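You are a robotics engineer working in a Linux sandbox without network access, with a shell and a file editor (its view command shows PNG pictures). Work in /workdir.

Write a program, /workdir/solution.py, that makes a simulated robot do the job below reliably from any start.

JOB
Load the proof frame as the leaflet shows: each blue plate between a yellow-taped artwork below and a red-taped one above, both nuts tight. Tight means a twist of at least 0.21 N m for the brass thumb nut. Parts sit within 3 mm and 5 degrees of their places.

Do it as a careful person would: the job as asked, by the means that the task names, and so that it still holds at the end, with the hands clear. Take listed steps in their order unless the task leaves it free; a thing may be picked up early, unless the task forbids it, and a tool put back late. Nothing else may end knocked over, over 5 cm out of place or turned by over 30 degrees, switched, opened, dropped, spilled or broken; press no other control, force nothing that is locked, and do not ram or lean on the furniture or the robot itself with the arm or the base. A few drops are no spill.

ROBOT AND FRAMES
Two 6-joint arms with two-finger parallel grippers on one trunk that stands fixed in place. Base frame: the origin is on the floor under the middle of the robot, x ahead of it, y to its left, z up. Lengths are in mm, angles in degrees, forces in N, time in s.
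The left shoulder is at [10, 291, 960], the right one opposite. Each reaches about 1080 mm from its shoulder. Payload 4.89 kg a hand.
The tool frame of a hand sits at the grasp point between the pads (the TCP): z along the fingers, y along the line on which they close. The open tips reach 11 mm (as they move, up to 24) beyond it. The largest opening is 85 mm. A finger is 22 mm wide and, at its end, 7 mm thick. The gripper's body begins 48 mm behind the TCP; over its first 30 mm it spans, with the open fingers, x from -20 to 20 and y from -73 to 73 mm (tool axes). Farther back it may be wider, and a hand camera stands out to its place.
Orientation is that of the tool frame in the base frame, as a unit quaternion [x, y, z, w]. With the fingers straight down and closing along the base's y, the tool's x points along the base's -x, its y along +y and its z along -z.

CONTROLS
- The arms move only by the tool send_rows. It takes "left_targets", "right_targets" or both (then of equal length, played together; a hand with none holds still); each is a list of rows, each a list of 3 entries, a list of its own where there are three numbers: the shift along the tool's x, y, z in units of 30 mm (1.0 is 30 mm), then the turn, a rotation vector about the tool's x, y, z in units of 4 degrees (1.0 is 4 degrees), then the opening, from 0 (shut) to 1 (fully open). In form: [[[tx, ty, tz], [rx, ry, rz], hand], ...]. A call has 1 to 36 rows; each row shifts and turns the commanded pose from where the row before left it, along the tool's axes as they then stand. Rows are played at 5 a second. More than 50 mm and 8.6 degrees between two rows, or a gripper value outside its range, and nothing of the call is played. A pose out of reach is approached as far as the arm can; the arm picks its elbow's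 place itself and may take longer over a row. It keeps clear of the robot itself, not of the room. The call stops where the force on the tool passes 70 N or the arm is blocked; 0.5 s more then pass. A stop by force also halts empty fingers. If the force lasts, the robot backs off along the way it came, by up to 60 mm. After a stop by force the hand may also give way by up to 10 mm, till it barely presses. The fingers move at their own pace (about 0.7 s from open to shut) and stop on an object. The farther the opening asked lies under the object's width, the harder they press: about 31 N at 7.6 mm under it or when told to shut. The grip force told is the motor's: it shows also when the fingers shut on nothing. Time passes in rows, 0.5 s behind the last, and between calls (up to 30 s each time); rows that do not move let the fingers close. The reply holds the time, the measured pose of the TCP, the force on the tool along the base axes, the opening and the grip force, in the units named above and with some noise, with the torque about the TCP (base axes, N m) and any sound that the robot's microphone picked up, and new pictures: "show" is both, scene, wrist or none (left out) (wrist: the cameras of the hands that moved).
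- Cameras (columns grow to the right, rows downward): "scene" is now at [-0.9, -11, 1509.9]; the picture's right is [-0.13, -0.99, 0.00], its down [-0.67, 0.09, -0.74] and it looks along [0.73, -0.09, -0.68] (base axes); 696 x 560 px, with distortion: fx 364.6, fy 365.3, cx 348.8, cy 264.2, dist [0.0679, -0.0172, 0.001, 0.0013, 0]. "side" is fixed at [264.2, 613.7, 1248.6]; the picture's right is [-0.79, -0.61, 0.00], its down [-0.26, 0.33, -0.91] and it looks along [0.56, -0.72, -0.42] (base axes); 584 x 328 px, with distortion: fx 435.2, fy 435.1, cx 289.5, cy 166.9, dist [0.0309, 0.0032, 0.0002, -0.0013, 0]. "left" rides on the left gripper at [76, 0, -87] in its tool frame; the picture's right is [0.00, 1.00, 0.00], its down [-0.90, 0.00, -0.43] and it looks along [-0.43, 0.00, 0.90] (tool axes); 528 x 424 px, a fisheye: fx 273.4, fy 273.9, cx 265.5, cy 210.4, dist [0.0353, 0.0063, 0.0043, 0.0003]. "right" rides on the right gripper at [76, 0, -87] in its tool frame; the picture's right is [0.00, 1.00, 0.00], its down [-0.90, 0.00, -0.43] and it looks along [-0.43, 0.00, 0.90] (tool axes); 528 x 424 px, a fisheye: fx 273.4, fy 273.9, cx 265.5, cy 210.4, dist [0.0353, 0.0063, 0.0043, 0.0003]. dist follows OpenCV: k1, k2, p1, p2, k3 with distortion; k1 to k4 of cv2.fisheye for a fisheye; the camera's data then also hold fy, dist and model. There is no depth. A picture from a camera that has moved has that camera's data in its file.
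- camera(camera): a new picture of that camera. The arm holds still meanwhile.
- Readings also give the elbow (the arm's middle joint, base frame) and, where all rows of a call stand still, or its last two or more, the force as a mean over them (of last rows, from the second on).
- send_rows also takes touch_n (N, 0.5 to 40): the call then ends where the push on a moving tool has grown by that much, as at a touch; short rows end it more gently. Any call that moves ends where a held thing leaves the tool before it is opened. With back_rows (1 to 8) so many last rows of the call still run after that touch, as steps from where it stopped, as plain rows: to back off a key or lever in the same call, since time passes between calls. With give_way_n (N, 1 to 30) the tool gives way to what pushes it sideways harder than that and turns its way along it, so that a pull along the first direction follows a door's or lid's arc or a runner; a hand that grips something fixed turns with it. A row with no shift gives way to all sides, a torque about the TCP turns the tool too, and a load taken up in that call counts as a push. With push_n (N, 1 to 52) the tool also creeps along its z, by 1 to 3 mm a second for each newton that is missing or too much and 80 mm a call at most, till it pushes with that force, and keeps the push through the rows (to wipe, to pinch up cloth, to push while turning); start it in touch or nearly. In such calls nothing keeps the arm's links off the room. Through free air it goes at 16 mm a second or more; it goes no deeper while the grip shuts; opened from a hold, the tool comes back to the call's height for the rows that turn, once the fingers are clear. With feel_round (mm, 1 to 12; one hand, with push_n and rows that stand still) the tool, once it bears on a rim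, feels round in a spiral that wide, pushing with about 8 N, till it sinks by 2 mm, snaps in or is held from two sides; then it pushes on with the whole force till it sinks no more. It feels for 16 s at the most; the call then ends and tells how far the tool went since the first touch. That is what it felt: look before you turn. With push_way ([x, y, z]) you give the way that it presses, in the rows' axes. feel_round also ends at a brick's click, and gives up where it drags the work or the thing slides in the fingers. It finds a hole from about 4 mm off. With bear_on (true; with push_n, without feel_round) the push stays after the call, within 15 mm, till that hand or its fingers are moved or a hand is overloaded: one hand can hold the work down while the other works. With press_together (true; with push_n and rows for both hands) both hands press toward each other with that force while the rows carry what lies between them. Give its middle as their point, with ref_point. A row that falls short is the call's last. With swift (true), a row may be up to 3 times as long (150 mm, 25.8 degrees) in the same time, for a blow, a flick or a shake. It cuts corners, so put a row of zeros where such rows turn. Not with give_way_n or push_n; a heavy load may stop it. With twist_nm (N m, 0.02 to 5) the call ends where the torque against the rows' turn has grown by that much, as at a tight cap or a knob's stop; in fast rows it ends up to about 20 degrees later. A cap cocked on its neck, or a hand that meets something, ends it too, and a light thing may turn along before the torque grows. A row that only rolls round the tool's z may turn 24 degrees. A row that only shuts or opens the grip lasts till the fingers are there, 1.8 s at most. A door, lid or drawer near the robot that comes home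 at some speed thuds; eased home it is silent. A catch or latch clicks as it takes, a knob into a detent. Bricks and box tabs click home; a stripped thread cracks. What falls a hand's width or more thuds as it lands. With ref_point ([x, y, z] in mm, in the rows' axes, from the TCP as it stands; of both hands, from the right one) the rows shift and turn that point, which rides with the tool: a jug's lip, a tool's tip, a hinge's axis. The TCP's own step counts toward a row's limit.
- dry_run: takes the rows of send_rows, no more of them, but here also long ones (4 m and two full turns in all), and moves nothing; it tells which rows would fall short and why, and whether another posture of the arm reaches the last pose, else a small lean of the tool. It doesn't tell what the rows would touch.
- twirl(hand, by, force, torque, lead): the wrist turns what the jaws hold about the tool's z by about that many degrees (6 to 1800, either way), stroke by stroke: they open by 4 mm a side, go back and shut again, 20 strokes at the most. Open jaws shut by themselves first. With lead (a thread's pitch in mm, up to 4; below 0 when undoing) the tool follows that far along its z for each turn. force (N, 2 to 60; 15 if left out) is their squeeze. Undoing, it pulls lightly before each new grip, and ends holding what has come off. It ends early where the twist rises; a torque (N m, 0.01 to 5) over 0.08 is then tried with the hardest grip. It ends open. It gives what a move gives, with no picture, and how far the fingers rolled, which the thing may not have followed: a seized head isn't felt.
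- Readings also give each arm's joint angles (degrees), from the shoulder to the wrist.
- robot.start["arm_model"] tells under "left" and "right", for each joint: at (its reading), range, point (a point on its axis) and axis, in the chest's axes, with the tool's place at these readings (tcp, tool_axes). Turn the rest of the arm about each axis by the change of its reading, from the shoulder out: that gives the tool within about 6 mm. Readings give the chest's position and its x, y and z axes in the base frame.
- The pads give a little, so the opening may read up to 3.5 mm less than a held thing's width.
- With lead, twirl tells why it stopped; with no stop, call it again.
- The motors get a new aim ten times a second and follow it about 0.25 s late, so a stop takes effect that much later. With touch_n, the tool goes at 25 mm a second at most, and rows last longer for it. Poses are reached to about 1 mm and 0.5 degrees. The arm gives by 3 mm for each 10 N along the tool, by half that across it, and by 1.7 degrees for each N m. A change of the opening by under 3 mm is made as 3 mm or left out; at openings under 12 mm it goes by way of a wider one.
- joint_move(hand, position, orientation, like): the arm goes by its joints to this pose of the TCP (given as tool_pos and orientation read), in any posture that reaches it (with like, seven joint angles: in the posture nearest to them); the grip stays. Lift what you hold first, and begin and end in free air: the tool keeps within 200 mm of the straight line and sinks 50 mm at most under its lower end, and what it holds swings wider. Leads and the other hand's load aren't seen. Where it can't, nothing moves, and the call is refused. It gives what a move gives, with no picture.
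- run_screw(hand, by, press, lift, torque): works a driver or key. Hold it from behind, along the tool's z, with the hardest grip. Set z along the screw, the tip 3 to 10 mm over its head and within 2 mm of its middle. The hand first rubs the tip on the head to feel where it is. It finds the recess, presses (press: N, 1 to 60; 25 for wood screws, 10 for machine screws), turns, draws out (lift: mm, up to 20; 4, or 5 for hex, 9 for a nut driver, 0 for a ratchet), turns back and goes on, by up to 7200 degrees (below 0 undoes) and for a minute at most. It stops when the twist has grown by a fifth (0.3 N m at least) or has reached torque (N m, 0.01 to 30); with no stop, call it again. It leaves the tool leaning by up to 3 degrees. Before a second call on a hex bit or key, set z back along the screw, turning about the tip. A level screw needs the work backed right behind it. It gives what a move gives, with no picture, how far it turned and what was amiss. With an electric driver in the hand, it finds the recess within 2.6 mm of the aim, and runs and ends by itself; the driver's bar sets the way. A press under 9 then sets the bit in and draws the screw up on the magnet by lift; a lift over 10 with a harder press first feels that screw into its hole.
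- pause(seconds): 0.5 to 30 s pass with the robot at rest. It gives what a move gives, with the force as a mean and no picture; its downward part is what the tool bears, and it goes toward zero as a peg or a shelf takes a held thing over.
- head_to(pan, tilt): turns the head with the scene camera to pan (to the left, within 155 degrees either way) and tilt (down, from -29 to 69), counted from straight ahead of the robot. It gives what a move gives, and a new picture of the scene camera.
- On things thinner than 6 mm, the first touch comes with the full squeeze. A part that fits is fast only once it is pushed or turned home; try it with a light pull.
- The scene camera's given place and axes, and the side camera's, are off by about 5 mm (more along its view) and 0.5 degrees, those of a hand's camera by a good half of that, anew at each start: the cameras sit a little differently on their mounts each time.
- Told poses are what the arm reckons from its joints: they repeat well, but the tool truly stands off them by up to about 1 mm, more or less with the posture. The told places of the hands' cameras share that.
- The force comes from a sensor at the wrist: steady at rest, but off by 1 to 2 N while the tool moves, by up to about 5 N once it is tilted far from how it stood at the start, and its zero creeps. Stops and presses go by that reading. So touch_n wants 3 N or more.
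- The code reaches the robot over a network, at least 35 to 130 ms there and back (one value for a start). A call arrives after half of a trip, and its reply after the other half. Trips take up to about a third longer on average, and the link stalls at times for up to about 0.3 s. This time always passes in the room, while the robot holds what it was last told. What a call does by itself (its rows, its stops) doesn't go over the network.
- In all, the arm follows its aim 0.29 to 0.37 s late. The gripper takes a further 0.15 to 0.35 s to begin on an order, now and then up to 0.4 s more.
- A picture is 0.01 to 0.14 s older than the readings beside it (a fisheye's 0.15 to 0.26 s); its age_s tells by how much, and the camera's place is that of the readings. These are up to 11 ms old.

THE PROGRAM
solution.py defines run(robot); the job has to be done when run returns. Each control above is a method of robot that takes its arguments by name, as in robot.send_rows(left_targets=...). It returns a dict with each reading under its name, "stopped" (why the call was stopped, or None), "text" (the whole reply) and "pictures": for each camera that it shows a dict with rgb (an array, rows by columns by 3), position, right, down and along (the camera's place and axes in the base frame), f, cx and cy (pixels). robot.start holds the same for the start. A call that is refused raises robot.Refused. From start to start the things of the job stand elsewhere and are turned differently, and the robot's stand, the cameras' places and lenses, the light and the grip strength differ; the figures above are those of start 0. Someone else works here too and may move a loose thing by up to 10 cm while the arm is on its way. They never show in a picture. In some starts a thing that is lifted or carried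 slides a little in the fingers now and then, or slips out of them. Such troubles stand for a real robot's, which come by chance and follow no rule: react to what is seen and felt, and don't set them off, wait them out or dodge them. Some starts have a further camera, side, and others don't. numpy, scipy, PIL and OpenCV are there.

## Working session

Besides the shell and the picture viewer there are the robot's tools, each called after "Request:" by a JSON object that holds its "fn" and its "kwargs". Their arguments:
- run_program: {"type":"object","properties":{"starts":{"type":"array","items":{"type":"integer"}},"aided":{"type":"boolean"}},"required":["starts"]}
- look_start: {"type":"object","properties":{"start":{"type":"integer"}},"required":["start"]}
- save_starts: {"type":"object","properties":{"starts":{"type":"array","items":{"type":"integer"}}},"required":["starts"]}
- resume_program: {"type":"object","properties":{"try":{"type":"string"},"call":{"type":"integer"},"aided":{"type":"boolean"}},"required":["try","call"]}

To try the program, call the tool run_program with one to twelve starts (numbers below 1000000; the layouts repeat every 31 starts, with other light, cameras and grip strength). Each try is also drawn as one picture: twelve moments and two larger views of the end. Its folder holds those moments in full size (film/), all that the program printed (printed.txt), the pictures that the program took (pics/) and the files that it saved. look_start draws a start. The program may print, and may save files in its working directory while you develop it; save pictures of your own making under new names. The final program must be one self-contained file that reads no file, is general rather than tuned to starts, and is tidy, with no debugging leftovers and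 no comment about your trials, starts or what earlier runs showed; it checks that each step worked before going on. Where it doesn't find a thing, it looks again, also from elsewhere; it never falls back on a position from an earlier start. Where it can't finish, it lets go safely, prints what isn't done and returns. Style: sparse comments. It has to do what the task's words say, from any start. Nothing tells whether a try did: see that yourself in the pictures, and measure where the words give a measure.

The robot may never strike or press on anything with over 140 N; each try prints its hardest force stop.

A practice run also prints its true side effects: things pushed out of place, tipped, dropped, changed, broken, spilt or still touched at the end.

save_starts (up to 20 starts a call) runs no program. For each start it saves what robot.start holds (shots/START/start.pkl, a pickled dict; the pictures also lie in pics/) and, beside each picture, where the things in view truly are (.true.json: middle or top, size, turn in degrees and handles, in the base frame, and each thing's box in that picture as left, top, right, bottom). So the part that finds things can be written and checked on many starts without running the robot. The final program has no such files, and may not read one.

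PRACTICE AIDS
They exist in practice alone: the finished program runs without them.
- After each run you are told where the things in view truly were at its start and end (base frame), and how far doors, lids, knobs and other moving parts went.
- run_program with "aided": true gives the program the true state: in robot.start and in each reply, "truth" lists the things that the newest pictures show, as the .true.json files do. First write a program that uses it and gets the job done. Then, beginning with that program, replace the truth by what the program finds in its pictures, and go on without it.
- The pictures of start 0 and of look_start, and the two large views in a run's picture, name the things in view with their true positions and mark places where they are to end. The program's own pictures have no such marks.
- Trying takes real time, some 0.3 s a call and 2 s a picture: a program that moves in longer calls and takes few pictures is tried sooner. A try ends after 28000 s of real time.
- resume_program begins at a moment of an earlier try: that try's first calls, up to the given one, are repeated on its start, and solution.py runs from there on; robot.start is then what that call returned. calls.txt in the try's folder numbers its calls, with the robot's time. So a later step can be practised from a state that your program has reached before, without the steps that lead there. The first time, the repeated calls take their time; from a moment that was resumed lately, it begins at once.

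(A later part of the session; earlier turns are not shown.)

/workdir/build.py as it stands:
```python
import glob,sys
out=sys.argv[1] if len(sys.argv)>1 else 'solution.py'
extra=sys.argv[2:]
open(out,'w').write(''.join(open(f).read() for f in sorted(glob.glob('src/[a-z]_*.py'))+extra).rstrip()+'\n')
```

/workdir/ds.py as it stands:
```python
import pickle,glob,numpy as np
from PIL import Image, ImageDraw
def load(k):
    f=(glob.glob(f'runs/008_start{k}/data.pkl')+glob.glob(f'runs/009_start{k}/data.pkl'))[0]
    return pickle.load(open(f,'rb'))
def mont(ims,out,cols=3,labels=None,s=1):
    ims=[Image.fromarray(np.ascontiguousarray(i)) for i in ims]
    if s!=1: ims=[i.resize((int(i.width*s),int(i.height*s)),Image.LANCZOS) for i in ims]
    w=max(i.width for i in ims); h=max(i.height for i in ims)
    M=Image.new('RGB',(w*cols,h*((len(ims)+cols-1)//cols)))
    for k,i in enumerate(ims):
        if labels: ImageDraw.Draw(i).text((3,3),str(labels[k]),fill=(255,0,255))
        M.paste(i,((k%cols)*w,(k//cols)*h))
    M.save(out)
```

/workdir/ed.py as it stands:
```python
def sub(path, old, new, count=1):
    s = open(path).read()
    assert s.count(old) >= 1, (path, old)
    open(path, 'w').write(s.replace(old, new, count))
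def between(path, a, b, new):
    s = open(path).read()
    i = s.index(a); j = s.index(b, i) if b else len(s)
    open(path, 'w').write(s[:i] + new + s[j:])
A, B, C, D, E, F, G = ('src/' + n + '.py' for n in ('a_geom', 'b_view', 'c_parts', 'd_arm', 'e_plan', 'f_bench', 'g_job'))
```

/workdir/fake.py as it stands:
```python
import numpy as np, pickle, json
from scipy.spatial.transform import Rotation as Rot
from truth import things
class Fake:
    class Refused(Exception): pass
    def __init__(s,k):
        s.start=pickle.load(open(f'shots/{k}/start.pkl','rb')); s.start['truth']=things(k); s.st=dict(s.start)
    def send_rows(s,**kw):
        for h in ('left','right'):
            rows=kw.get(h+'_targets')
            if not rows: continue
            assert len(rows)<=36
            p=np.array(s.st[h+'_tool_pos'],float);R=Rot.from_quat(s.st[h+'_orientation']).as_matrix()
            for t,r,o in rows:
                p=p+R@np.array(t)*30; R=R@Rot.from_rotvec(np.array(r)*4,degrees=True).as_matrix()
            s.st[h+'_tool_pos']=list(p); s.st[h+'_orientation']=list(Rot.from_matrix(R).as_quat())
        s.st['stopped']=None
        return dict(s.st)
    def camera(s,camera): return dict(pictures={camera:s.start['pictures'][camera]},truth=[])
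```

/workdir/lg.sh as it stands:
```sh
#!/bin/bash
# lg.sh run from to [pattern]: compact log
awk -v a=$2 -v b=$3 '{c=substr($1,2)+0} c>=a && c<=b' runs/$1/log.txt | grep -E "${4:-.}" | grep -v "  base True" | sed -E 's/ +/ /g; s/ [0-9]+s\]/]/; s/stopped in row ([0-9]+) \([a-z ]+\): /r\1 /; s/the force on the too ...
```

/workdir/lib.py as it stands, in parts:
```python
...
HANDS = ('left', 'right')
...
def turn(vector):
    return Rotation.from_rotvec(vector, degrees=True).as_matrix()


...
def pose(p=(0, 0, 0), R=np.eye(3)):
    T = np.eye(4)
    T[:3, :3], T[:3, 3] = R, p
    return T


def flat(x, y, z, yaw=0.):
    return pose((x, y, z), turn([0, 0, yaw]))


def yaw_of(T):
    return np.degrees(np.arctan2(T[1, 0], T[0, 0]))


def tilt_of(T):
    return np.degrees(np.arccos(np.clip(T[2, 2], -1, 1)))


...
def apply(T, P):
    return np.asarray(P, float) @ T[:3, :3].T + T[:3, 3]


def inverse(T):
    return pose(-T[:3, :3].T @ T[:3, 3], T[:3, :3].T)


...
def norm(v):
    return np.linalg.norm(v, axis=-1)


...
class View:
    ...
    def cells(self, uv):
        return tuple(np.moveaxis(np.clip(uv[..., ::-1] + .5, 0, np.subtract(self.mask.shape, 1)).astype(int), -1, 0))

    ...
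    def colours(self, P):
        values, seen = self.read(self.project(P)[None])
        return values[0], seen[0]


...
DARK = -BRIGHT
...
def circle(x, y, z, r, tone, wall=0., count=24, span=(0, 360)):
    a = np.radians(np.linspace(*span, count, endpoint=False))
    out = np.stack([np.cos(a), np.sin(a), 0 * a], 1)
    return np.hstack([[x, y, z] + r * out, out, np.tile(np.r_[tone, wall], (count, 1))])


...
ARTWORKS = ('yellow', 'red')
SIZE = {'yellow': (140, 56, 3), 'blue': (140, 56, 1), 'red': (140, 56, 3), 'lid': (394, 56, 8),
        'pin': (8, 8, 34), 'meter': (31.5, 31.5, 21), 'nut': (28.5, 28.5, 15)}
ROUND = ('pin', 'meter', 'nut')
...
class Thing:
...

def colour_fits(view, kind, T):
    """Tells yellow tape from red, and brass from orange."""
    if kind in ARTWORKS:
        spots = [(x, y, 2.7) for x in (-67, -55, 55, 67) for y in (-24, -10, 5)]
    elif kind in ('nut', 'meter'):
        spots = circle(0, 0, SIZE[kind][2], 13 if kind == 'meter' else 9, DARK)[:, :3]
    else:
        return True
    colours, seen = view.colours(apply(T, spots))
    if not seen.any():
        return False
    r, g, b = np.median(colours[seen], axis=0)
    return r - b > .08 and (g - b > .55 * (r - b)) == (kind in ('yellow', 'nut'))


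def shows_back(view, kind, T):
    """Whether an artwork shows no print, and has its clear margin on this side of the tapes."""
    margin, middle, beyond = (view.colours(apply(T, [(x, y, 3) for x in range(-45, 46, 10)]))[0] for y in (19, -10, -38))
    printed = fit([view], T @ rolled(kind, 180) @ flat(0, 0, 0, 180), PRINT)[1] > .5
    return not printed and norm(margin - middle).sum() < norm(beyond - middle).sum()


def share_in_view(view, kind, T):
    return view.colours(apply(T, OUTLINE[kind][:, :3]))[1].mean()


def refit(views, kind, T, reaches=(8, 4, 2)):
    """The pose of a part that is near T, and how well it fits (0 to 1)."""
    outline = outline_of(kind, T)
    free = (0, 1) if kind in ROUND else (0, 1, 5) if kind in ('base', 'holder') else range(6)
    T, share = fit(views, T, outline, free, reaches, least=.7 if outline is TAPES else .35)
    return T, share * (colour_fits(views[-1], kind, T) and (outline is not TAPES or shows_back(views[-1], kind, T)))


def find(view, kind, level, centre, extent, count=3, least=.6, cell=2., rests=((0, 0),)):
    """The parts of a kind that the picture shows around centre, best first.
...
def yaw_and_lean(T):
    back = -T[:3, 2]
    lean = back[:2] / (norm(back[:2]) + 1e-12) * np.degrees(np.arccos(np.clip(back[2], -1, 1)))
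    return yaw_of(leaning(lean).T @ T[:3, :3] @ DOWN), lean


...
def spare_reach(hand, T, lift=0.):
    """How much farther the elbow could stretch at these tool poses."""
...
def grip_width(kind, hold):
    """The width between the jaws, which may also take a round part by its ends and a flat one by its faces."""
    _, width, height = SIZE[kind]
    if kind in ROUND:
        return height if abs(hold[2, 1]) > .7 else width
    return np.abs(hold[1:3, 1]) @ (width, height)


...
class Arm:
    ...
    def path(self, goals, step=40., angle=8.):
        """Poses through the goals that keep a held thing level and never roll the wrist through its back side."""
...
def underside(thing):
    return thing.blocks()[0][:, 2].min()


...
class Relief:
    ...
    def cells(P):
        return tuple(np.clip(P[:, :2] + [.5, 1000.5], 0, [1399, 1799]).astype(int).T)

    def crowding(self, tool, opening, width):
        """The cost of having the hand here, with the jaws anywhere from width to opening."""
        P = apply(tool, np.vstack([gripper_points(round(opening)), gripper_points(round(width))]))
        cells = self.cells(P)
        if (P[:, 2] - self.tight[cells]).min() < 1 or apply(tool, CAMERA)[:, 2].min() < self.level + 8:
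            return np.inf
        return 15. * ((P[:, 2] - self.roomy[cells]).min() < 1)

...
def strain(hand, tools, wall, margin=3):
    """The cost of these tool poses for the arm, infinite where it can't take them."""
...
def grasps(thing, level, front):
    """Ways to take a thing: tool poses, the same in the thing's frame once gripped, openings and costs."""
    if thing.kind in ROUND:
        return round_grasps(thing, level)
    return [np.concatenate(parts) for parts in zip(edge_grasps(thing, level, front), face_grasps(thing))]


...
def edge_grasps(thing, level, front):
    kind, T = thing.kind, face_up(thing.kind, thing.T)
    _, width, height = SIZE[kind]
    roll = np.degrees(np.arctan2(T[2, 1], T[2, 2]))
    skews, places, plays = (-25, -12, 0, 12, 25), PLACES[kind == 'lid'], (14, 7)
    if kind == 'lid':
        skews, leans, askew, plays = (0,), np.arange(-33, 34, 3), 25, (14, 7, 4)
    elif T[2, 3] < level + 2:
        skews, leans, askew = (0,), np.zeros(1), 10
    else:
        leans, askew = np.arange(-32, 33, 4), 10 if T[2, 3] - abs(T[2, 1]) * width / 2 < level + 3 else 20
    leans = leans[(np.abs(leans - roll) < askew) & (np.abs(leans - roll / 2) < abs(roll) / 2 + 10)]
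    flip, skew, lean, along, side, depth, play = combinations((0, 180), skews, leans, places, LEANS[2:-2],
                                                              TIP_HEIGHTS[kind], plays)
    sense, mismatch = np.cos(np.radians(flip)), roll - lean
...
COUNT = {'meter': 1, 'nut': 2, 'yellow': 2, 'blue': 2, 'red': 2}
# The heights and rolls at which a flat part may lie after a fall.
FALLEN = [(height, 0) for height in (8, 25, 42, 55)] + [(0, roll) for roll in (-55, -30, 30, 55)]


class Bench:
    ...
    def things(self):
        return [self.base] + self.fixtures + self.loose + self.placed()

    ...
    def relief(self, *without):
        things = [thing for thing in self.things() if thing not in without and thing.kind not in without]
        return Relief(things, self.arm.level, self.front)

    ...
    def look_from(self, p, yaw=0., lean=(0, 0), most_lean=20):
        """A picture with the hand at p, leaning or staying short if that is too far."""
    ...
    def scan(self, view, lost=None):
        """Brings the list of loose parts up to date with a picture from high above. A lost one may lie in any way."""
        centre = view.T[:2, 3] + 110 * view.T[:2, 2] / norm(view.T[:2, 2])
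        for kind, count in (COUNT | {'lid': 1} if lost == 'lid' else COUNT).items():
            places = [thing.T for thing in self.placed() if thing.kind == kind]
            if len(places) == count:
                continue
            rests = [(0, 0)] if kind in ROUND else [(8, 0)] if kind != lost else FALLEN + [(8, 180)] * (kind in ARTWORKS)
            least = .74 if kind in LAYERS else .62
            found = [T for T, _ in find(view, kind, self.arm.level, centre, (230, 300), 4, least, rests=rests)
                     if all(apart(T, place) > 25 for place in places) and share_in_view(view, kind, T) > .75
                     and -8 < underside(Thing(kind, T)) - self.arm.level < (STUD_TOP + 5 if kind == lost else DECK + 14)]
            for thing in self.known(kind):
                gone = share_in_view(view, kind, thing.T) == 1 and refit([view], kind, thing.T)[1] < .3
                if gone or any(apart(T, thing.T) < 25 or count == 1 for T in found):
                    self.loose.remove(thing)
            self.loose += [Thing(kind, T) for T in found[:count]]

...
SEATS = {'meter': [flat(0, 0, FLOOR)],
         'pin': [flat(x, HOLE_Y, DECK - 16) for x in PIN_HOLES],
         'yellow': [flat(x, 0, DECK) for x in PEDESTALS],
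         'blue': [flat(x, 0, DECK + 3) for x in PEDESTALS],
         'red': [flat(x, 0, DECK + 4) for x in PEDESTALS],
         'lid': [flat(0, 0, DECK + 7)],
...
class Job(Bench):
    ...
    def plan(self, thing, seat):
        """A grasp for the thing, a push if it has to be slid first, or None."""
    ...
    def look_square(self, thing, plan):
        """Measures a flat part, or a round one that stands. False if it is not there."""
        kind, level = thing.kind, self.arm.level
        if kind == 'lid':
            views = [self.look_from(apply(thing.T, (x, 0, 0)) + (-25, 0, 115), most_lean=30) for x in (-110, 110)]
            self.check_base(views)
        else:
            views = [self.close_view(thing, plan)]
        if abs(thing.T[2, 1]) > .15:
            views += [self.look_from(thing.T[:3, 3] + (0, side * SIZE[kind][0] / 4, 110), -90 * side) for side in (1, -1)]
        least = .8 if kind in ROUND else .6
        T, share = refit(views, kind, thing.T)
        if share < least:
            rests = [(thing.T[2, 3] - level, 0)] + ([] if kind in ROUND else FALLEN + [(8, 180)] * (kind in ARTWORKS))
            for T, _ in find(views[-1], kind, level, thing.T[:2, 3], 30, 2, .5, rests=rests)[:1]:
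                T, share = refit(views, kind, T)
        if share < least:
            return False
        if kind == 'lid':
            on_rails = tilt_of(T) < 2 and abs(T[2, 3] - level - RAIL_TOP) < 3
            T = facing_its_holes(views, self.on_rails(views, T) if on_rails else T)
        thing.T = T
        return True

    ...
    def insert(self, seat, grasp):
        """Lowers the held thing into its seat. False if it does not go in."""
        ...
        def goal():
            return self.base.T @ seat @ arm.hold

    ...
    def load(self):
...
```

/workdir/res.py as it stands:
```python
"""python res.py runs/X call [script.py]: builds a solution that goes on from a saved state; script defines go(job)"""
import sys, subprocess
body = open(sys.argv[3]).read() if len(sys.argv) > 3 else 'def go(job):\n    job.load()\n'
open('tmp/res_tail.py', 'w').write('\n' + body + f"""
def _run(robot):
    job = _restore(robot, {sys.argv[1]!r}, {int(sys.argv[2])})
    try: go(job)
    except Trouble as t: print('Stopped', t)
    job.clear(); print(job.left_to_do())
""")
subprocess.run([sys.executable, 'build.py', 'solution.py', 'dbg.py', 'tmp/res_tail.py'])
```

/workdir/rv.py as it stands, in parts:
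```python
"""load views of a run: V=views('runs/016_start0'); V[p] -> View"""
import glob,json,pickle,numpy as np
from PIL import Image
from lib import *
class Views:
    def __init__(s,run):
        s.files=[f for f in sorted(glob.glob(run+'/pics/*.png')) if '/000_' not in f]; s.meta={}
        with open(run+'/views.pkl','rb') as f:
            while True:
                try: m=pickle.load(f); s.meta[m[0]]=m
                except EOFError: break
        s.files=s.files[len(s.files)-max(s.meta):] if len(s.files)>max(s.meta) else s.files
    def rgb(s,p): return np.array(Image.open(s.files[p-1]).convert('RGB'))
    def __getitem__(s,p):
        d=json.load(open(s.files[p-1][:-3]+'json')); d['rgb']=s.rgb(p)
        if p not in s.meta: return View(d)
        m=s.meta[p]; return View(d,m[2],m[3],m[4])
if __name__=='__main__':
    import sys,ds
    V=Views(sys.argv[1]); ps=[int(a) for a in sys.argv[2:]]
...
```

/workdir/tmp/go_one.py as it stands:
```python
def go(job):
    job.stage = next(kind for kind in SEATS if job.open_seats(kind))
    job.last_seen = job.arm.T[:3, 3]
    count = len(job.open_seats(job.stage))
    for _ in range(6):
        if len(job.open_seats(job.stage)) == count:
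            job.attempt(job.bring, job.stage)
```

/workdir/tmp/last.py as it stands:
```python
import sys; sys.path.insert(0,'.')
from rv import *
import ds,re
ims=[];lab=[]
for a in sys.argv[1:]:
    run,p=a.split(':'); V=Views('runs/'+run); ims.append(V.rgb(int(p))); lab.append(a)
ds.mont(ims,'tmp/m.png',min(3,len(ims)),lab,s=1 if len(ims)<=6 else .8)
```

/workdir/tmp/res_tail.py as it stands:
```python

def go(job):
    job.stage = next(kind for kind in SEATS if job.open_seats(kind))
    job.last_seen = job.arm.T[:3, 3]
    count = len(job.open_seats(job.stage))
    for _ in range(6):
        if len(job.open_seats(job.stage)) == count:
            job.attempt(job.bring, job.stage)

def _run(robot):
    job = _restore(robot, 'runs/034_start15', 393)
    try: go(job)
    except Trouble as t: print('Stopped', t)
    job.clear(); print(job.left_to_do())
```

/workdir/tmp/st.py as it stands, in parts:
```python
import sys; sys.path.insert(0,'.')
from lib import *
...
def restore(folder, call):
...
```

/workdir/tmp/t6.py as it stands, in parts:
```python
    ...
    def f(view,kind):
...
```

Request:
{"fn": "resume_program", "kwargs": {"try": "034_start15", "call": 393}}

```text
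start 15: the program ran to its end; ended at 1293 s after 99 calls; force stops 1, the hardest at 70 N; side effects: none; picture: runs/042_start15/film.png
truly, at the start (base frame, mm): proof frame base middle [816.0, -275.0, 771.0], turned 93.0 degrees; yellow-taped lower artwork middle [726.0, 70.0, 755.0], turned -87.0 degrees; red-taped upper artwork middle [1001.0, 101.0, 741.0], turned -93.0 degrees; small blue test plate middle [818.0, 69.0, 754.0], turned -92.0 degrees; register pin middle [700.0, -73.0, 757.0], turned -90.0 degrees; register pin middle [700.0, -118.0, 757.0], turned -90.0 degrees; yellow-taped lower artwork middle [1023.0, -567.0, 741.0], turned -72.0 degrees; red-taped upper artwork middle [792.0, -569.0, 755.0], turned -93.0 degrees; small blue test plate middle [689.0, -573.0, 754.0], turned -87.0 degrees; register pin middle [700.0, -163.0, 757.0], turned -90.0 degrees; register pin middle [700.0, -208.0, 757.0], turned -90.0 degrees; orange light meter middle [669.0, -258.0, 750.0], turned -91.0 degrees; clear pressure lid middle [940.0, -250.0, 758.0], turned -90.0 degrees; brass thumb nut middle [687.0, -310.0, 747.0], turned -50.0 degrees; brass thumb nut middle [671.0, -373.0, 747.0], turned -72.0 degrees
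truly, at the end (base frame, mm): proof frame base middle [816.0, -275.0, 771.0], turned 93.0 degrees; yellow-taped lower artwork middle [812.0, -181.0, 770.0], turned 93.0 degrees; red-taped upper artwork middle [812.0, -180.0, 774.0], turned 93.0 degrees; small blue test plate middle [812.0, -181.0, 772.0], turned 93.0 degrees; register pin middle [793.0, -120.0, 770.0], turned -52.0 degrees; register pin middle [799.0, -242.0, 770.0], turned -132.0 degrees; yellow-taped lower artwork middle [822.0, -370.0, 770.0], turned 93.0 degrees; red-taped upper artwork middle [822.0, -371.0, 774.0], turned 93.0 degrees; small blue test plate middle [821.0, -371.0, 772.0], turned 93.0 degrees; register pin middle [802.0, -310.0, 770.0], turned -42.0 degrees; register pin middle [808.0, -432.0, 770.0], turned -117.0 degrees; orange light meter middle [816.0, -276.0, 763.0], turned 167.0 degrees; clear pressure lid middle [748.0, -279.0, 752.0], turned 92.0 degrees; brass thumb nut middle [687.0, -310.0, 747.0], turned -50.0 degrees; brass thumb nut middle [671.0, -373.0, 747.0], turned -72.0 degrees; red mesh tin middle [755.0, 590.0, 749.0], turned -90.0 degrees
Trying again: the lid is not where it was
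Trying again: the lid is not where it was
Trying again: the lid is not where it was
Trying again: the lid is not where it was
Trying again: the lid is not where it was
Trying again: the lid is not where it was
['1 x lid', '2 x thumb nut', 'tightening 2 x thumb nut']
```

```bash
cd /workdir && W=230 ./lg.sh 042_start15 0 999 | grep -v " nut " | head -50
```

```text
[395 p2] == bring lid
[395 p2] SWEEP ('lid',)
[397 p3] find lid ['[ 710.1 -521.5 802.6] y-0.1 t80.2 s0.70', '[ 870.4 -521.6 803.5] y-0.1 t80.2 s0.70', '[ 880.9 -276.8 702.6] y93.4 t63.3 s0.65']
[399 p4] find lid ['[ 748.6 -280.7 805.8] y92.2 t2.5 s0.69', '[ 747.1 -239.6 803.7] y92.1 t2.7 s0.67']
[401 p5] find lid ['[1001.4 -384.8 532.9] y79.4 t57.8 s0.82']
[403 p6] find lid ['[ 750.3 -280 744.2] y92.1 t9.2 s0.94', '[ 749.7 -267.9 742.9] y92.1 t4.9 s0.90', '[ 749.1 -252.5 742.9] y92.1 t4.9 s0.89', '[ 748.2 -226.5 742.8] y92.1 t4.9 s0.88', '[ 751.6 -318.6 742.6] y92.1 t4.8 s0.79', '[ 
[403 p6] NO PLAN
[411 p10] refit lid [ 749.9 -279.6 747.9] y92.3 t15.3 d [ 0.5 -0.2 3.7] [-6.1 0.2 0.2] 0.54
[411 p10] find lid ['[ 750.3 -279.5 748.8] y92.2 t11.1 s0.72', '[ 749.2 -250 749 ] y92.2 t10.9 s0.62', '[ 755.6 -305.8 788.1] y92.5 t2.7 s0.54']
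[411 p10] refit lid [ 749.9 -279.6 747.9] y92.3 t15.2 d [-0.1 0.6 -0.9] [-4.2 0.5 0.2] 0.54
[411 p10] TROUBLE the lid is not where it was
[411 p10] RECOVER
[413 p11] find lid ['[859.9 -8.1 785.6] y1.2 t42.3 s0.79', '[1067.2 -220.8 649.2] y85.6 t30.3 s0.79', '[873.1 -10.7 788 ] y-179.7 t42.4 s0.75', '[898.2 -10.9 788.2] y179.9 t42.3 s0.66', '[ 754.6 -286.4 733.5] y92 t16.7 s0.65', '[ 
[413 p11] == bring lid
[413 p11] SWEEP ('lid',)
[415 p12] find lid ['[ 709.6 -521.3 802.9] y0.1 t80.3 s0.68', '[ 881.8 -279.4 701.5] y93.1 t63.1 s0.65', '[ 750.2 -281.7 746.9] y92.3 t14 s0.63']
[415 p12] plan lid [ 750.2 -281.7 746.9] y92.3 t14 -> right c51 [ 744.7 -282 767.9] y-88 l[-15 -0.6] o70 hold[ 0.3 0 21.7] goal [ 700.2 -195.2 753.8] y89.9 t0 end [ 700.2 -194.9 775.5] y-90 l[0 1.1]
[423 p16] refit lid [ 750 -279.6 747.8] y92.2 t15.5 d [ 2.1 -0.1 0.9] [-1.5 1 0.2] 0.55
[423 p16] find lid ['[ 750.1 -279.8 749 ] y92.2 t13 s0.75', '[ 749.1 -251.7 748.6] y92.2 t10.4 s0.62']
[423 p16] refit lid [ 750 -279.5 747.8] y92.2 t15.5 d [ 0.2 0.3 -1.1] [-2.5 0.7 0.2] 0.55
[423 p16] TROUBLE the lid is not where it was
[423 p16] RECOVER
[425 p17] find lid ['[858.4 -6.2 783.9] y1.5 t41.9 s0.79', '[891.4 -6.2 784 ] y-178.5 t42.1 s0.69', '[ 864 -552 734.8] y-177.5 t38.8 s0.67', '[ 831.3 -518.5 807.5] y-180 t79.5 s0.65', '[ 755.3 -287.3 732.3] y91.9 t16.9 s0.65', '[ 
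[425 p17] == bring lid
[425 p17] SWEEP ('lid',)
[427 p18] find lid ['[ 710.1 -521.5 802.2] y0.1 t80.4 s0.67', '[ 884.2 -276 697.1] y93.2 t62.9 s0.66', '[ 882.7 -264 698.6] y93.8 t62.9 s0.66']
[429 p19] find lid ['[ 748.4 -280.5 805.8] y92.3 t2.4 s0.70', '[ 747.9 -267.5 805.2] y92.3 t2.4 s0.66', '[ 905.5 -116.5 639.4] y115.1 t62.2 s0.64']
[431 p20] find lid ['[1229 -234.3 164.9] y45.7 t56.8 s0.77']
[433 p21] find lid ['[ 750.1 -279.3 744.5] y92.2 t9.5 s0.95', '[ 749.3 -260.8 743.2] y92.2 t5.1 s0.90', '[ 750.6 -297 743 ] y92.2 t5.1 s0.88', '[ 753 -360.5 742.7] y92.2 t4.9 s0.71']
[433 p21] NO PLAN
[441 p25] refit lid [ 749.9 -279.6 747.7] y92.2 t15.6 d [-0.3 -0.4 3.2] [-6.2 0.3 0.1] 0.54
[441 p25] find lid ['[ 750.2 -279.8 749.3] y92.1 t14 s0.73', '[ 749 -249.3 749.6] y92.1 t13.9 s0.65']
[441 p25] refit lid [ 749.9 -279.6 747.7] y92.2 t15.6 d [ 0.1 0.6 -1.6] [-1.6 0.7 0.3] 0.54
[441 p25] TROUBLE the lid is not where it was
[441 p25] RECOVER
[443 p26] find lid ['[1065.4 -221.9 651.6] y86.7 t30.3 s0.90', '[858.6 -12.6 789.5] y176.7 t42.2 s0.80', '[873.3 -3.4 781.2] y-177.7 t42.4 s0.76', '[888.3 -6 783.6] y1.2 t42.4 s0.73', '[ 863.7 -550.3 736.6] y-177.5 t38.7 s0.67', '
[443 p26] == bring lid
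[443 p26] SWEEP ('lid',)
[445 p27] find lid ['[ 710.5 -521.7 802.3] y0 t80.3 s0.69', '[ 883.2 -282 699.5] y93.4 t63.1 s0.65', '[ 882.7 -265.3 698.9] y93.2 t63 s0.65']
[447 p28] find lid ['[ 748.2 -281.1 806 ] y92.3 t2.4 s0.70', '[ 747.3 -257.7 804.9] y92.2 t2.5 s0.68']
[451 p30] find lid ['[ 750.5 -279.3 744.4] y92.2 t9.3 s0.93', '[ 749.6 -260.8 743.1] y92.2 t5.1 s0.90', '[ 751 -297.4 742.9] y92.2 t5 s0.88', '[ 751.6 -311.6 742.9] y92.2 t5.1 s0.80', '[ 752.3 -329.5 742.9] y92.2 t5 s0.76', '[ 753
[451 p30] NO PLAN
[459 p34] refit lid [ 749.9 -279.7 747.2] y92.3 t15.4 d [-0.3 0.1 2.8] [-6.1 0.3 0.1] 0.54
[459 p34] find lid ['[ 750.3 -279.9 749 ] y92.1 t11.7 s0.73', '[ 749.1 -245.2 748.7] y92.2 t10.5 s0.62']
[459 p34] refit lid [ 749.9 -279.7 747.2] y92.3 t15.5 d [ 0.2 0.8 -1.6] [-3.8 0.6 0.3] 0.54
[459 p34] TROUBLE the lid is not where it was
[459 p34] RECOVER
[461 p35] find lid ['[859.9 -7.6 784.8] y0.4 t42.3 s0.79', '[883.9 -7.1 784.4] y1 t42.4 s0.73', '[ 754.8 -286.3 733.6] y92 t16.8 s0.64', '[ 935.8 -180 764.3] y86.9 t7 s0.63', '[ 858 -518 807.5] y-0 t80.2 s0.62']
[461 p35] == bring lid
[461 p35] SWEEP ('lid',)
```

```bash
cd /workdir; grep -n -E "70 N|force on the tool pass|passed" runs/042_start15/log.txt | cut -c1-220 | head; grep -v -E " nut |find lid" runs/042_start15/log.txt | tail -22 | cut -c1-200; python tmp/last.py 042_start15:6 042_start15:7 042_start15:8 042_start15:9 042_start15:10 040_start6:9
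```

```text
[455 p32 1123s]   base True [ 816.5 -276.   739.8] y92.8 t0.0
[459 p34 1133s]   refit lid [ 749.9 -279.7  747.2] y92.3 t15.4 d [-0.3  0.1  2.8] [-6.1  0.3  0.1] 0.54
[459 p34 1133s]   refit lid [ 749.9 -279.7  747.2] y92.3 t15.5 d [ 0.2  0.8 -1.6] [-3.8  0.6  0.3] 0.54
[459 p34 1133s] TROUBLE the lid is not where it was
[459 p34 1133s] RECOVER
[461 p35 1141s] == bring lid
[461 p35 1141s] SWEEP ('lid',)
[469 p39 1194s] NO PLAN
[473 p41 1213s]   base True [ 816.8 -276.   739.8] y92.8 t0.0
[477 p43 1223s]   refit lid [ 749.9 -279.9  747.8] y92.3 t16.1 d [-0.2 -0.4  3.5] [-6.8  0.1  0.1] 0.53
[477 p43 1223s]   refit lid [ 749.9 -279.9  747.9] y92.3 t16.1 d [ 0.2  0.6 -0.8] [-2.5  0.5  0.2] 0.53
[477 p43 1223s] TROUBLE the lid is not where it was
[477 p43 1223s] RECOVER
[479 p44 1230s] == bring lid
[479 p44 1230s] SWEEP ('lid',)
[481 p45 1244s] plan lid [ 750.4 -281.3  746.8] y92.3 t14.3 -> right c51 [ 744.8 -281.6  767.9] y-88 l[-15.   -0.6] o70 hold[ 0.3  0.  21.9] goal [ 700.2 -195.2  753.8] y89.9 t0.0 end [ 700.2 -194.9  
[485 p47 1260s]   base True [ 816.9 -276.2  739.8] y92.9 t0.0
[489 p49 1270s]   refit lid [ 750.  -279.6  747.8] y92.3 t15.8 d [1.7 0.1 1. ] [-1.6  0.8  0.2] 0.55
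[489 p49 1270s]   refit lid [ 750.  -279.6  747.8] y92.3 t15.8 d [ 0.2  0.7 -1.5] [-1.6  0.6  0.2] 0.54
[489 p49 1270s] TROUBLE the lid is not where it was
[489 p49 1270s] RECOVER
[492 p50 1293s] end 640 cpu 288
```

View /workdir/tmp/m.png

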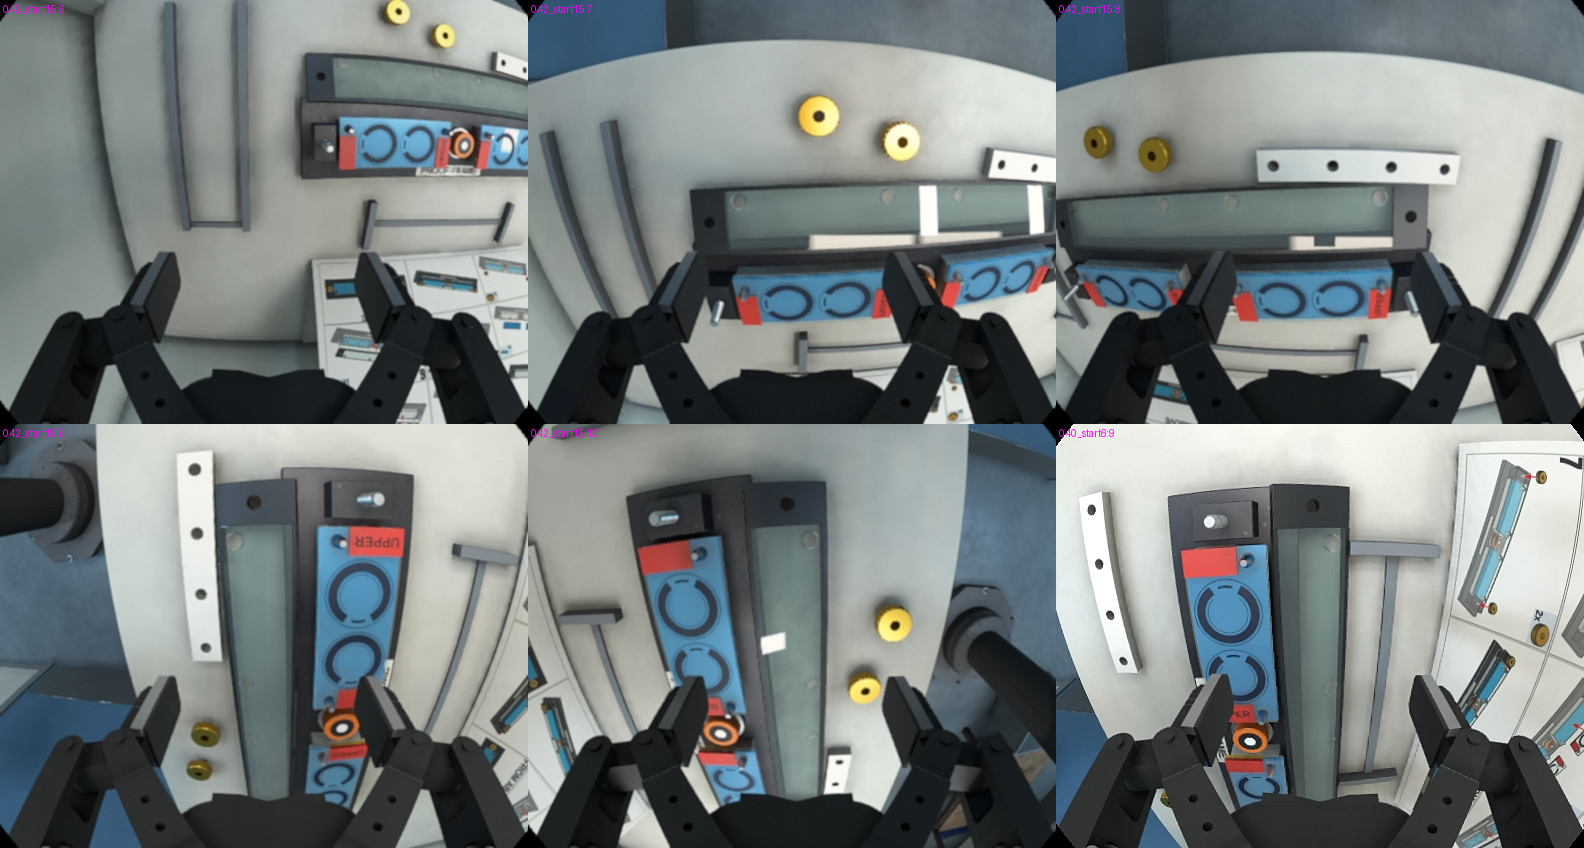

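```bash
cd /workdir && grep -h -v -E "touch_n|twirl|twist_nm" runs/034_start15/log.txt | grep -E "send_rows" | cut -c1-230 | head -8; python build.py lib.py; cat > tmp/lidcol.py <<'E'
import sys; sys.path.insert(0,'.')
from rv import *
np.set_printoptions(precision=2,suppress=True)
def feats(v,T):
    out=[]
    for spots in ([(x,y,8) for x in range(-150,151,20) for y in (-12,0,12)],[(x,y,8) for x in (-192,-172) for y in (-18,0,18)],[(x,y,8) for x in (192,172) for y in (-18,0,18)]):
        c,s=v.colours(apply(T,spots)); out.append((np.median(c[s],axis=0) if s.any() else None))
    return out
for run,ps,lev,truth in (('042_start15',(3,4,6,11),739.8,(748,-279,752)),('041_start14',(3,6,8,11,19),738.7,None),('040_start6',(3,4,6,11),739.5,(926,-222,754))):
    V=Views('runs/'+run)
    for p in ps:
        v=V[p]; centre=v.T[:2,3]+110*v.T[:2,2]/norm(v.T[:2,2])
        for T,s in find(v,'lid',lev,centre,(230,300),4,.55,rests=FALLEN)[:4]:
            if -8<underside(Thing('lid',T))-lev<66 and share_in_view(v,'lid',T)>.5:
                print(run,p,T[:3,3].round(),round(yaw_of(T)),round(tilt_of(T)),round(s,2),round(share_in_view(v,'lid',T),2),*feats(v,T))
E
timeout 570 python tmp/lidcol.py
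```

```text
[120 p35 246s]     send_rows {} [793.9, -119.7, 801.7] F [-1.0, -1.2, 2.3] op 17.9 stopped in row 1 (right hand): the force on the tool passed its limit at 70 N (the readings are from after the 
042_start15 3 [ 870. -522.  803.] 0 80 0.7 0.65 [0.74 0.78 0.79] [0.7  0.75 0.79] None
042_start15 3 [ 710. -522.  803.] 0 80 0.69 0.65 [0.73 0.78 0.79] None [0.69 0.72 0.74]
042_start15 3 [ 750. -282.  747.] 92 14 0.62 1.0 [0.62 0.72 0.72] [0.2  0.23 0.27] [0.45 0.48 0.53]
042_start15 4 [ 749. -281.  806.] 92 2 0.69 0.7 [0.76 0.85 0.85] [0.34 0.37 0.43] None
042_start15 4 [ 747. -240.  804.] 92 3 0.67 0.61 [0.79 0.88 0.89] [0.66 0.75 0.75] None
042_start15 6 [ 750. -280.  744.] 92 9 0.94 0.8 [0.81 0.9  0.91] [0.38 0.41 0.48] None
042_start15 6 [ 750. -268.  743.] 92 5 0.9 0.77 [0.82 0.9  0.92] [0.51 0.57 0.62] None
042_start15 6 [ 749. -252.  743.] 92 5 0.89 0.74 [0.81 0.91 0.91] [0.66 0.74 0.75] None
042_start15 6 [ 748. -227.  743.] 92 5 0.88 0.68 [0.82 0.91 0.92] [0.7  0.78 0.79] None
042_start15 11 [857. -15. 792.] 177 42 0.8 0.55 [0.57 0.59 0.62] None [0.58 0.6  0.64]
042_start15 11 [873. -11. 788.] -180 42 0.75 0.53 [0.56 0.57 0.6 ] None [0.57 0.59 0.63]
041_start14 3 [708.  72. 763.] 0 37 0.64 0.68 [0.72 0.75 0.79] None [0.7  0.72 0.77]
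041_start14 3 [792.  72. 763.] 0 36 0.61 0.76 [0.73 0.75 0.79] None [1.09 1.09 1.06]
041_start14 6 [ 867. -197.  760.] 88 31 0.56 0.74 [0.5  0.55 0.56] [0.27 0.27 0.29] None
041_start14 11 [ 874. -180.  758.] 87 47 0.8 1.0 [0.42 0.44 0.45] [0.29 0.31 0.32] [0.24 0.24 0.25]
041_start14 11 [ 873. -193.  754.] 87 46 0.77 1.0 [0.41 0.44 0.44] [0.29 0.31 0.32] [0.26 0.27 0.29]
041_start14 11 [ 874. -160.  767.] 87 48 0.71 1.0 [0.41 0.43 0.44] [0.3  0.31 0.33] [0.33 0.34 0.34]
041_start14 19 [ 937. -201.  752.] 88 0 0.93 1.0 [0.52 0.6  0.6 ] [0.19 0.21 0.23] [0.34 0.36 0.38]
041_start14 19 [ 939. -189.  753.] 88 50 0.79 1.0 [0.51 0.59 0.62] [0.22 0.24 0.26] [0.37 0.38 0.4 ]
041_start14 19 [ 937. -229.  751.] 88 1 0.74 1.0 [0.49 0.56 0.58] [0.66 0.67 0.66] [0.45 0.51 0.53]
041_start14 19 [ 939. -162.  751.] 88 1 0.72 1.0 [0.52 0.59 0.6 ] [0.44 0.5  0.51] [1.13 1.13 1.12]
040_start6 3 [ 933. -271.  763.] 88 29 0.57 0.86 [0.61 0.67 0.66] [0.53 0.54 0.54] [0.63 0.69 0.68]
040_start6 6 [ 925. -222.  748.] 90 19 0.87 0.89 [0.73 0.81 0.8 ] [0.27 0.28 0.3 ] [0.35 0.36 0.38]
040_start6 11 [ 925. -223.  749.] 90 20 0.79 1.0 [0.56 0.62 0.62] [0.18 0.2  0.22] [0.27 0.28 0.3 ]
040_start6 11 [772.  32. 796.] -180 43 0.77 0.62 [0.49 0.51 0.54] [0.5  0.52 0.55] None
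040_start6 11 [745.  31. 796.] -179 43 0.73 0.56 [0.5  0.51 0.54] [0.48 0.5  0.53] None
```

```bash
cd /workdir && W=260 ./lg.sh 034_start15 108 126; grep -l "passed its limit" runs/0[1-4]*/log.txt | tr '\n' ' '; grep -h "passed its limit" runs/0[1-4]*/log.txt | cut -c1-130 | sort -u | head -20
```

```text
[114 p34] took pin op 8.1 hold [ 1.7 0 46.2]
[119 p35] {'touch_n': 4.5} [793.7, -119.7, 800.7] F [-0.2, -0.5, 0] op 8.1 r16 touch
[119 p35] insert True err [-0.1 0.4 1.7] [ 0.1 -0.2 0.1]
[120 p35] {} [793.9, -119.7, 801.7] F [-1, -1.2, 2.3] op 17.9 r1 the force on the tool passed its limit at 70 N (the readings are from after the 
[122 p36] lies_right pin True [0.1 0.3 1.7]
[122 p36] == bring yellow
[122 p36] PUSH yellow [1023.8 -568.3 739 ] y-72 t0.2 -> right [1050.9 -526.4 765.9] y-22 l[-27.8 11.2] goal [1006.9 -575.5 739.8] y-59.4 t0.0
[124 p37] refit yellow [1024.1 -568.3 739.2] y-71.9 t0.2 d [0.1 0.3 0.2] [ 0.1 0 0.1] 1.0
[124 p37] PUSH yellow [1024.1 -568.3 739.2] y-71.9 t0.2 -> right [1051.1 -526.3 765.9] y-22 l[-27.8 11.2] goal [1007.3 -575.5 739.8] y-59.2 t0.0
runs/034_start15/log.txt [120 p35 246s]     send_rows {} [793.9, -119.7, 801.7] F [-1.0, -1.2, 2.3] op 17.9 stopped in row 1 (right hand): the force on the
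```

```bash
cd /workdir && cat > tmp/p5.py <<'E'
import sys; sys.path.insert(0,'.')
from ed import *
between(C, 'def colour_fits', 'def shows_back', '''def colour_at(view, T, spots):
    """The median colour of those spots that are in view, or None."""
    colours, seen = view.colours(apply(T, spots))
    return np.median(colours[seen], axis=0) if seen.any() else None


def colour_fits(view, kind, T):
    """Tells yellow tape from red, brass from orange, and the lid with its dark ends from rails."""
    if kind == 'lid':
        glass, *ends = (colour_at(view, T, [(x, y, 8) for x in xs for y in (-15, 0, 15)])
                        for xs in (range(-150, 151, 20), (-192, -172), (172, 192)))
        return glass is not None and all(end is None or end[1] < .8 * glass[1] for end in ends)
    if kind in ARTWORKS:
        colour = colour_at(view, T, [(x, y, 2.7) for x in (-67, -55, 55, 67) for y in (-24, -10, 5)])
    elif kind in ('nut', 'meter'):
        colour = colour_at(view, T, circle(0, 0, SIZE[kind][2], 13 if kind == 'meter' else 9, DARK)[:, :3])
    else:
        return True
    r, g, b = (0, 0, 0) if colour is None else colour
    return r - b > .08 and (g - b > .55 * (r - b)) == (kind in ('yellow', 'nut'))


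''')
between(G, "        if abs(thing.T[2, 1]) > .15:\n", "        if kind == 'lid':\n            on_rails", '''        T, share = refit(views, kind, thing.T)
        if max(abs(thing.T[2, 1]), abs(T[2, 1])) > .15 or kind == 'lid' and share < .7:
            length = SIZE[kind][0]
            views += [self.look_from(thing.T[:3, 3] + (0, side * length / 4, 110), -90 * side) for side in (1, -1)]
            T, share = refit(views, kind, thing.T)
        if share < (.8 if kind in ROUND else .7):
            rests = [(thing.T[2, 3] - level, 0)] + fallen(kind)
            starts = [T for view in views[-2:] for T, _ in find(view, kind, level, thing.T[:2, 3], 30, 2, .5, rests=rests)]
            T, share = max([(T, share)] + [refit(views, kind, T) for T in starts], key=lambda f: f[1])
        if share < (.8 if kind in ROUND else .45 if kind == 'lid' else .6):
            return False
''')
sub(F, '''# The heights and rolls at which a flat part may lie after a fall.
FALLEN = [(height, 0) for height in (8, 25, 42, 55)] + [(0, roll) for roll in (-55, -30, 30, 55)]
''', '''

def fallen(kind):
    """The heights and rolls at which a flat part may lie after a fall."""
    rests = [(height, 0) for height in (8, 25, 42, 55)] + [(0, roll) for roll in (-55, -30, 30, 55)]
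    return [] if kind in ROUND else rests + [(8, 180)] * (kind in ARTWORKS)
''')
sub(F, "[(8, 0)] if kind != lost else FALLEN + [(8, 180)] * (kind in ARTWORKS)", "[(8, 0)] if kind != lost else fallen(kind)")
E
python tmp/p5.py; python build.py lib.py; cat > tmp/lidfit.py <<'E'
import sys; sys.path.insert(0,'.')
from rv import *
from st import *
np.set_printoptions(precision=1,suppress=True)
def best(views,T0,level):
    kind='lid'
    T,share=refit(views,kind,T0); print('  first',T[:3,3],round(tilt_of(T)),round(share,2))
    if share<.7:
        rests=[(T0[2,3]-level,0)]+fallen(kind)
        starts=[T for view in views[-2:] for T,_ in find(view,kind,level,T0[:2,3],30,2,.5,rests=rests)]
        r=[refit(views,kind,T) for T in starts]
        print('  ',[(T[:3,3].round().tolist(),round(tilt_of(T)),round(s,2)) for T,s in r])
        T,share=max([(T,share)]+r,key=lambda f:f[1])
    return T
V=Views('runs/042_start15'); T15=best([V[p] for p in (7,8,9,10)],flat(750,-280,744,92),739.8)
V=Views('runs/041_start14'); best([V[p] for p in (17,18)],flat(925.9,-200.1,752.7,90),738.7)
V=Views('runs/040_start6'); T6=best([V[p] for p in (7,8,9,10)],flat(925,-222,748,90)@pose(R=turn([-19,0,0])),739.5)
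pickle.dump((T15,T6),open('tmp/lids.pkl','wb'))
for run,call,T in (('042_start15',395,T15),('040_start6',365,T6)):
    j=restore(run,call); j.stage='lid'; t=Thing('lid',T); j.loose.append(t)
    g=j.plan(t,SEATS['lid'][0]); print(run,g and (g.hand,g.cost,g.tool[:3,3],yaw_and_lean(g.tool),g.opening,g.goal[:3,3]))
E
timeout 570 python tmp/lidfit.py
```

```text
  first [ 749.9 -279.6  747.9] 15 0.54
   [([750.0, -280.0, 748.0], 15, np.float64(0.54)), ([750.0, -280.0, 748.0], 15, np.float64(0.54)), ([749.0, -246.0, 748.0], 16, np.float64(0.44))]
  first [ 927.6 -206.5  753.1] 5 0.07
   [([941.0, -201.0, 761.0], 4, np.float64(0.72)), ([941.0, -201.0, 761.0], 4, np.float64(0.72)), ([944.0, -179.0, 757.0], 55, np.float64(0.0)), ([940.0, -214.0, 761.0], 3, np.float64(0.0)), ([944.0, -202.0, 758.0], 56, np.float64(0.73)), ([938.0, -196.0, 768.0], 8, np.float64(0.55)), ([940.0, -188.0, 761.0], 3, np.float64(0.7))]
  first [ 925.2 -222.   738.2] 14 0.35
   [([925.0, -222.0, 749.0], 19, np.float64(0.73)), ([924.0, -250.0, 778.0], 36, np.float64(0.0)), ([925.0, -222.0, 749.0], 19, np.float64(0.73)), ([925.0, -211.0, 749.0], 19, np.float64(0.64)), ([926.0, -250.0, 738.0], 2, np.float64(0.0))]
042_start15 ('right', np.float64(49.60881158234578), array([ 744.5, -279.8,  767.9]), (np.float64(-87.71818583092949), array([-15. ,  -0.6])), np.float64(70.03625551529305), array([ 700.2, -195.2,  753.8]))
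040_start6 None
```

```bash
cd /workdir && cat > tmp/lid6.py <<'E'
from st import *
import lib
np.set_printoptions(precision=1,suppress=True)
T15,T6=pickle.load(open('tmp/lids.pkl','rb'))
j=restore('040_start6',365); j.stage='lid'; t=Thing('lid',T6); j.loose.append(t)
print('rel',(inverse(j.base.T)@T6)[:3,3], T6[2,1])
tools,holds,ops,costs=grasps(t,j.arm.level,j.front); print(len(tools))
for n in (5,3,1):
    r=j.relief(t)
    top=np.zeros((1400,1800),np.float32); top[:]=j.arm.level-1.6
    for P in itertools.chain(*map(top_points,[x for x in j.things() if x is not t])):
        c=r.cells(P); top[c]=np.maximum(top[c],P[:,2])
    r.tight=cv2.dilate(top,cv2.getStructuringElement(cv2.MORPH_ELLIPSE,(n,n)))
    ok=[i for i in range(len(tools)) if np.isfinite(r.crowding(tools[i],ops[i],grip_width('lid',holds[i])))]
    print(n,len(ok),[(tools[i][:3,3],yaw_and_lean(tools[i]),round(ops[i]),round(costs[i])) for i in sorted(ok,key=lambda i:costs[i])[:3]])
E
timeout 500 python tmp/lid6.py
```

```text
rel [-7.9 56.5  9.8] 0.3307693171303229
12150
5 1776 [(array([ 931.5, -222.1,  768.8]), (np.float64(89.88628628026193), array([18., -0.])), 70, 39), (array([ 931.5, -222.1,  768.8]), (np.float64(-90.1137137197381), array([18., -0.])), 70, 39), (array([ 930.3, -221.5,  767.6]), (np.float64(90.14961755092342), array([15.,  2.])), 70, 41)]
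3 2222 [(array([ 930.2, -222.1,  767.3]), (np.float64(89.88628628026193), array([15., -0.])), 70, 39), (array([ 931.5, -222.1,  768.8]), (np.float64(89.88628628026193), array([18., -0.])), 70, 39), (array([ 930.2, -222.1,  767.3]), (np.float64(-90.1137137197381), array([15., -0.])), 70, 39)]
1 2450 [(array([ 930.2, -222.1,  767.3]), (np.float64(89.88628628026193), array([15., -0.])), 70, 39), (array([ 931.5, -222.1,  768.8]), (np.float64(89.88628628026193), array([18., -0.])), 70, 39), (array([ 930.2, -222.1,  767.3]), (np.float64(-90.1137137197381), array([15., -0.])), 70, 39)]
```

```bash
cd /workdir && cat >> tmp/lid6.py <<'E'
    st={h:strain(h,tools,j.wall) for h in HANDS}
    for h in HANDS:
        both=[i for i in ok if np.isfinite(st[h][i])]
        print('  ',h,len(both),'max spare',max(min(spare_reach(h,tools[i]),spare_reach(h,tools[i],35)) for i in ok),[(tools[i][:3,3],yaw_and_lean(tools[i]),round(ops[i]),round(costs[i])) for i in sorted(both,key=lambda i:costs[i])[:2]])
E
timeout 500 python tmp/lid6.py | sed 's/np.float64//g; s/array//g' | grep -v "^[135] " | cut -c1-330
```

```text
rel [-7.9 56.5  9.8] 0.3307693171303229
12150
   left 0 max spare -115.95434385131125 []
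   right 0 max spare -5.9110079463260945 []
   left 0 max spare -115.95434385131125 []
   right 0 max spare -4.742247915802977 []
   left 0 max spare -112.70729510661636 []
   right 3 max spare 10.05524279949725 [(([ 930.1, -233.4,  770.9]), ((-93.9098014509041), ([ 10.4, -35.3])), 61, 118), (([ 930. , -228. ,  770.2]), ((-95.09937769725826), ([  9.3, -45.3])), 61, 125)]
```

```bash
cd /workdir && sed -i 's/range(6)/range(4)/' tmp/go_one.py && cat > cl.sh <<'E'
#!/bin/bash
# cl.sh run: short log
W=${W:-190} ./lg.sh $1 ${2:-0} ${3:-9999} | grep -v -E " (find|refit) nut " | awk '{k=$0; sub(/^\[[^]]*\] /,"",k); if(k!=p)print; p=k}' | head -${N:-36}
E
chmod +x cl.sh; python res.py runs/034_start15 393 tmp/go_one.py
```

```text
(no output)
```

Request:
{"fn": "resume_program", "kwargs": {"try": "034_start15", "call": 393}}

```text
start 15: the program ran to its end; ended at 1045 s after 60 calls; force stops 0; side effects: none; picture: runs/043_start15/film.png
truly, at the start (base frame, mm): proof frame base middle [816.0, -275.0, 771.0], turned 93.0 degrees; yellow-taped lower artwork middle [726.0, 70.0, 755.0], turned -87.0 degrees; red-taped upper artwork middle [1001.0, 101.0, 741.0], turned -93.0 degrees; small blue test plate middle [818.0, 69.0, 754.0], turned -92.0 degrees; register pin middle [700.0, -73.0, 757.0], turned -90.0 degrees; register pin middle [700.0, -118.0, 757.0], turned -90.0 degrees; yellow-taped lower artwork middle [1023.0, -567.0, 741.0], turned -72.0 degrees; red-taped upper artwork middle [792.0, -569.0, 755.0], turned -93.0 degrees; small blue test plate middle [689.0, -573.0, 754.0], turned -87.0 degrees; register pin middle [700.0, -163.0, 757.0], turned -90.0 degrees; register pin middle [700.0, -208.0, 757.0], turned -90.0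 degrees; orange light meter middle [669.0, -258.0, 750.0], turned -91.0 degrees; clear pressure lid middle [940.0, -250.0, 758.0], turned -90.0 degrees; brass thumb nut middle [687.0, -310.0, 747.0], turned -50.0 degrees; brass thumb nut middle [671.0, -373.0, 747.0], turned -72.0 degrees
truly, at the end (base frame, mm): proof frame base middle [816.0, -275.0, 771.0], turned 93.0 degrees; red-taped upper artwork middle [812.0, -180.0, 774.0], turned 93.0 degrees; small blue test plate middle [812.0, -180.0, 772.0], turned 93.0 degrees; register pin middle [793.0, -120.0, 770.0], turned -52.0 degrees; register pin middle [799.0, -242.0, 770.0], turned -132.0 degrees; yellow-taped lower artwork middle [821.0, -370.0, 770.0], turned 93.0 degrees; red-taped upper artwork middle [822.0, -371.0, 774.0], turned 93.0 degrees; small blue test plate middle [821.0, -371.0, 772.0], turned 93.0 degrees; register pin middle [802.0, -310.0, 770.0], turned -42.0 degrees; register pin middle [808.0, -432.0, 770.0], turned -117.0 degrees; orange light meter middle [816.0, -276.0, 763.0], turned 167.0 degrees; clear pressure lid middle [816.0, -275.0, 780.0], turned 93.0 degrees; brass thumb nut middle [687.0, -310.0, 747.0], turned -50.0 degrees; brass thumb nut middle [671.0, -373.0, 747.0], turned -72.0 degrees; red mesh tin middle [755.0, 590.0, 749.0], turned -90.0 degrees; brown sample box right front ear middle [727.0, 697.0, 741.0], turned to -0.0 degrees (shut 90.0, open 0.0)
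truly, parts that move: brown sample box right front ear turns from 90 (shut) to 0 (open) degrees: -0 at the start, -0 to -0 on the way, -0 at the end
['2 x thumb nut', 'tightening 2 x thumb nut']
```

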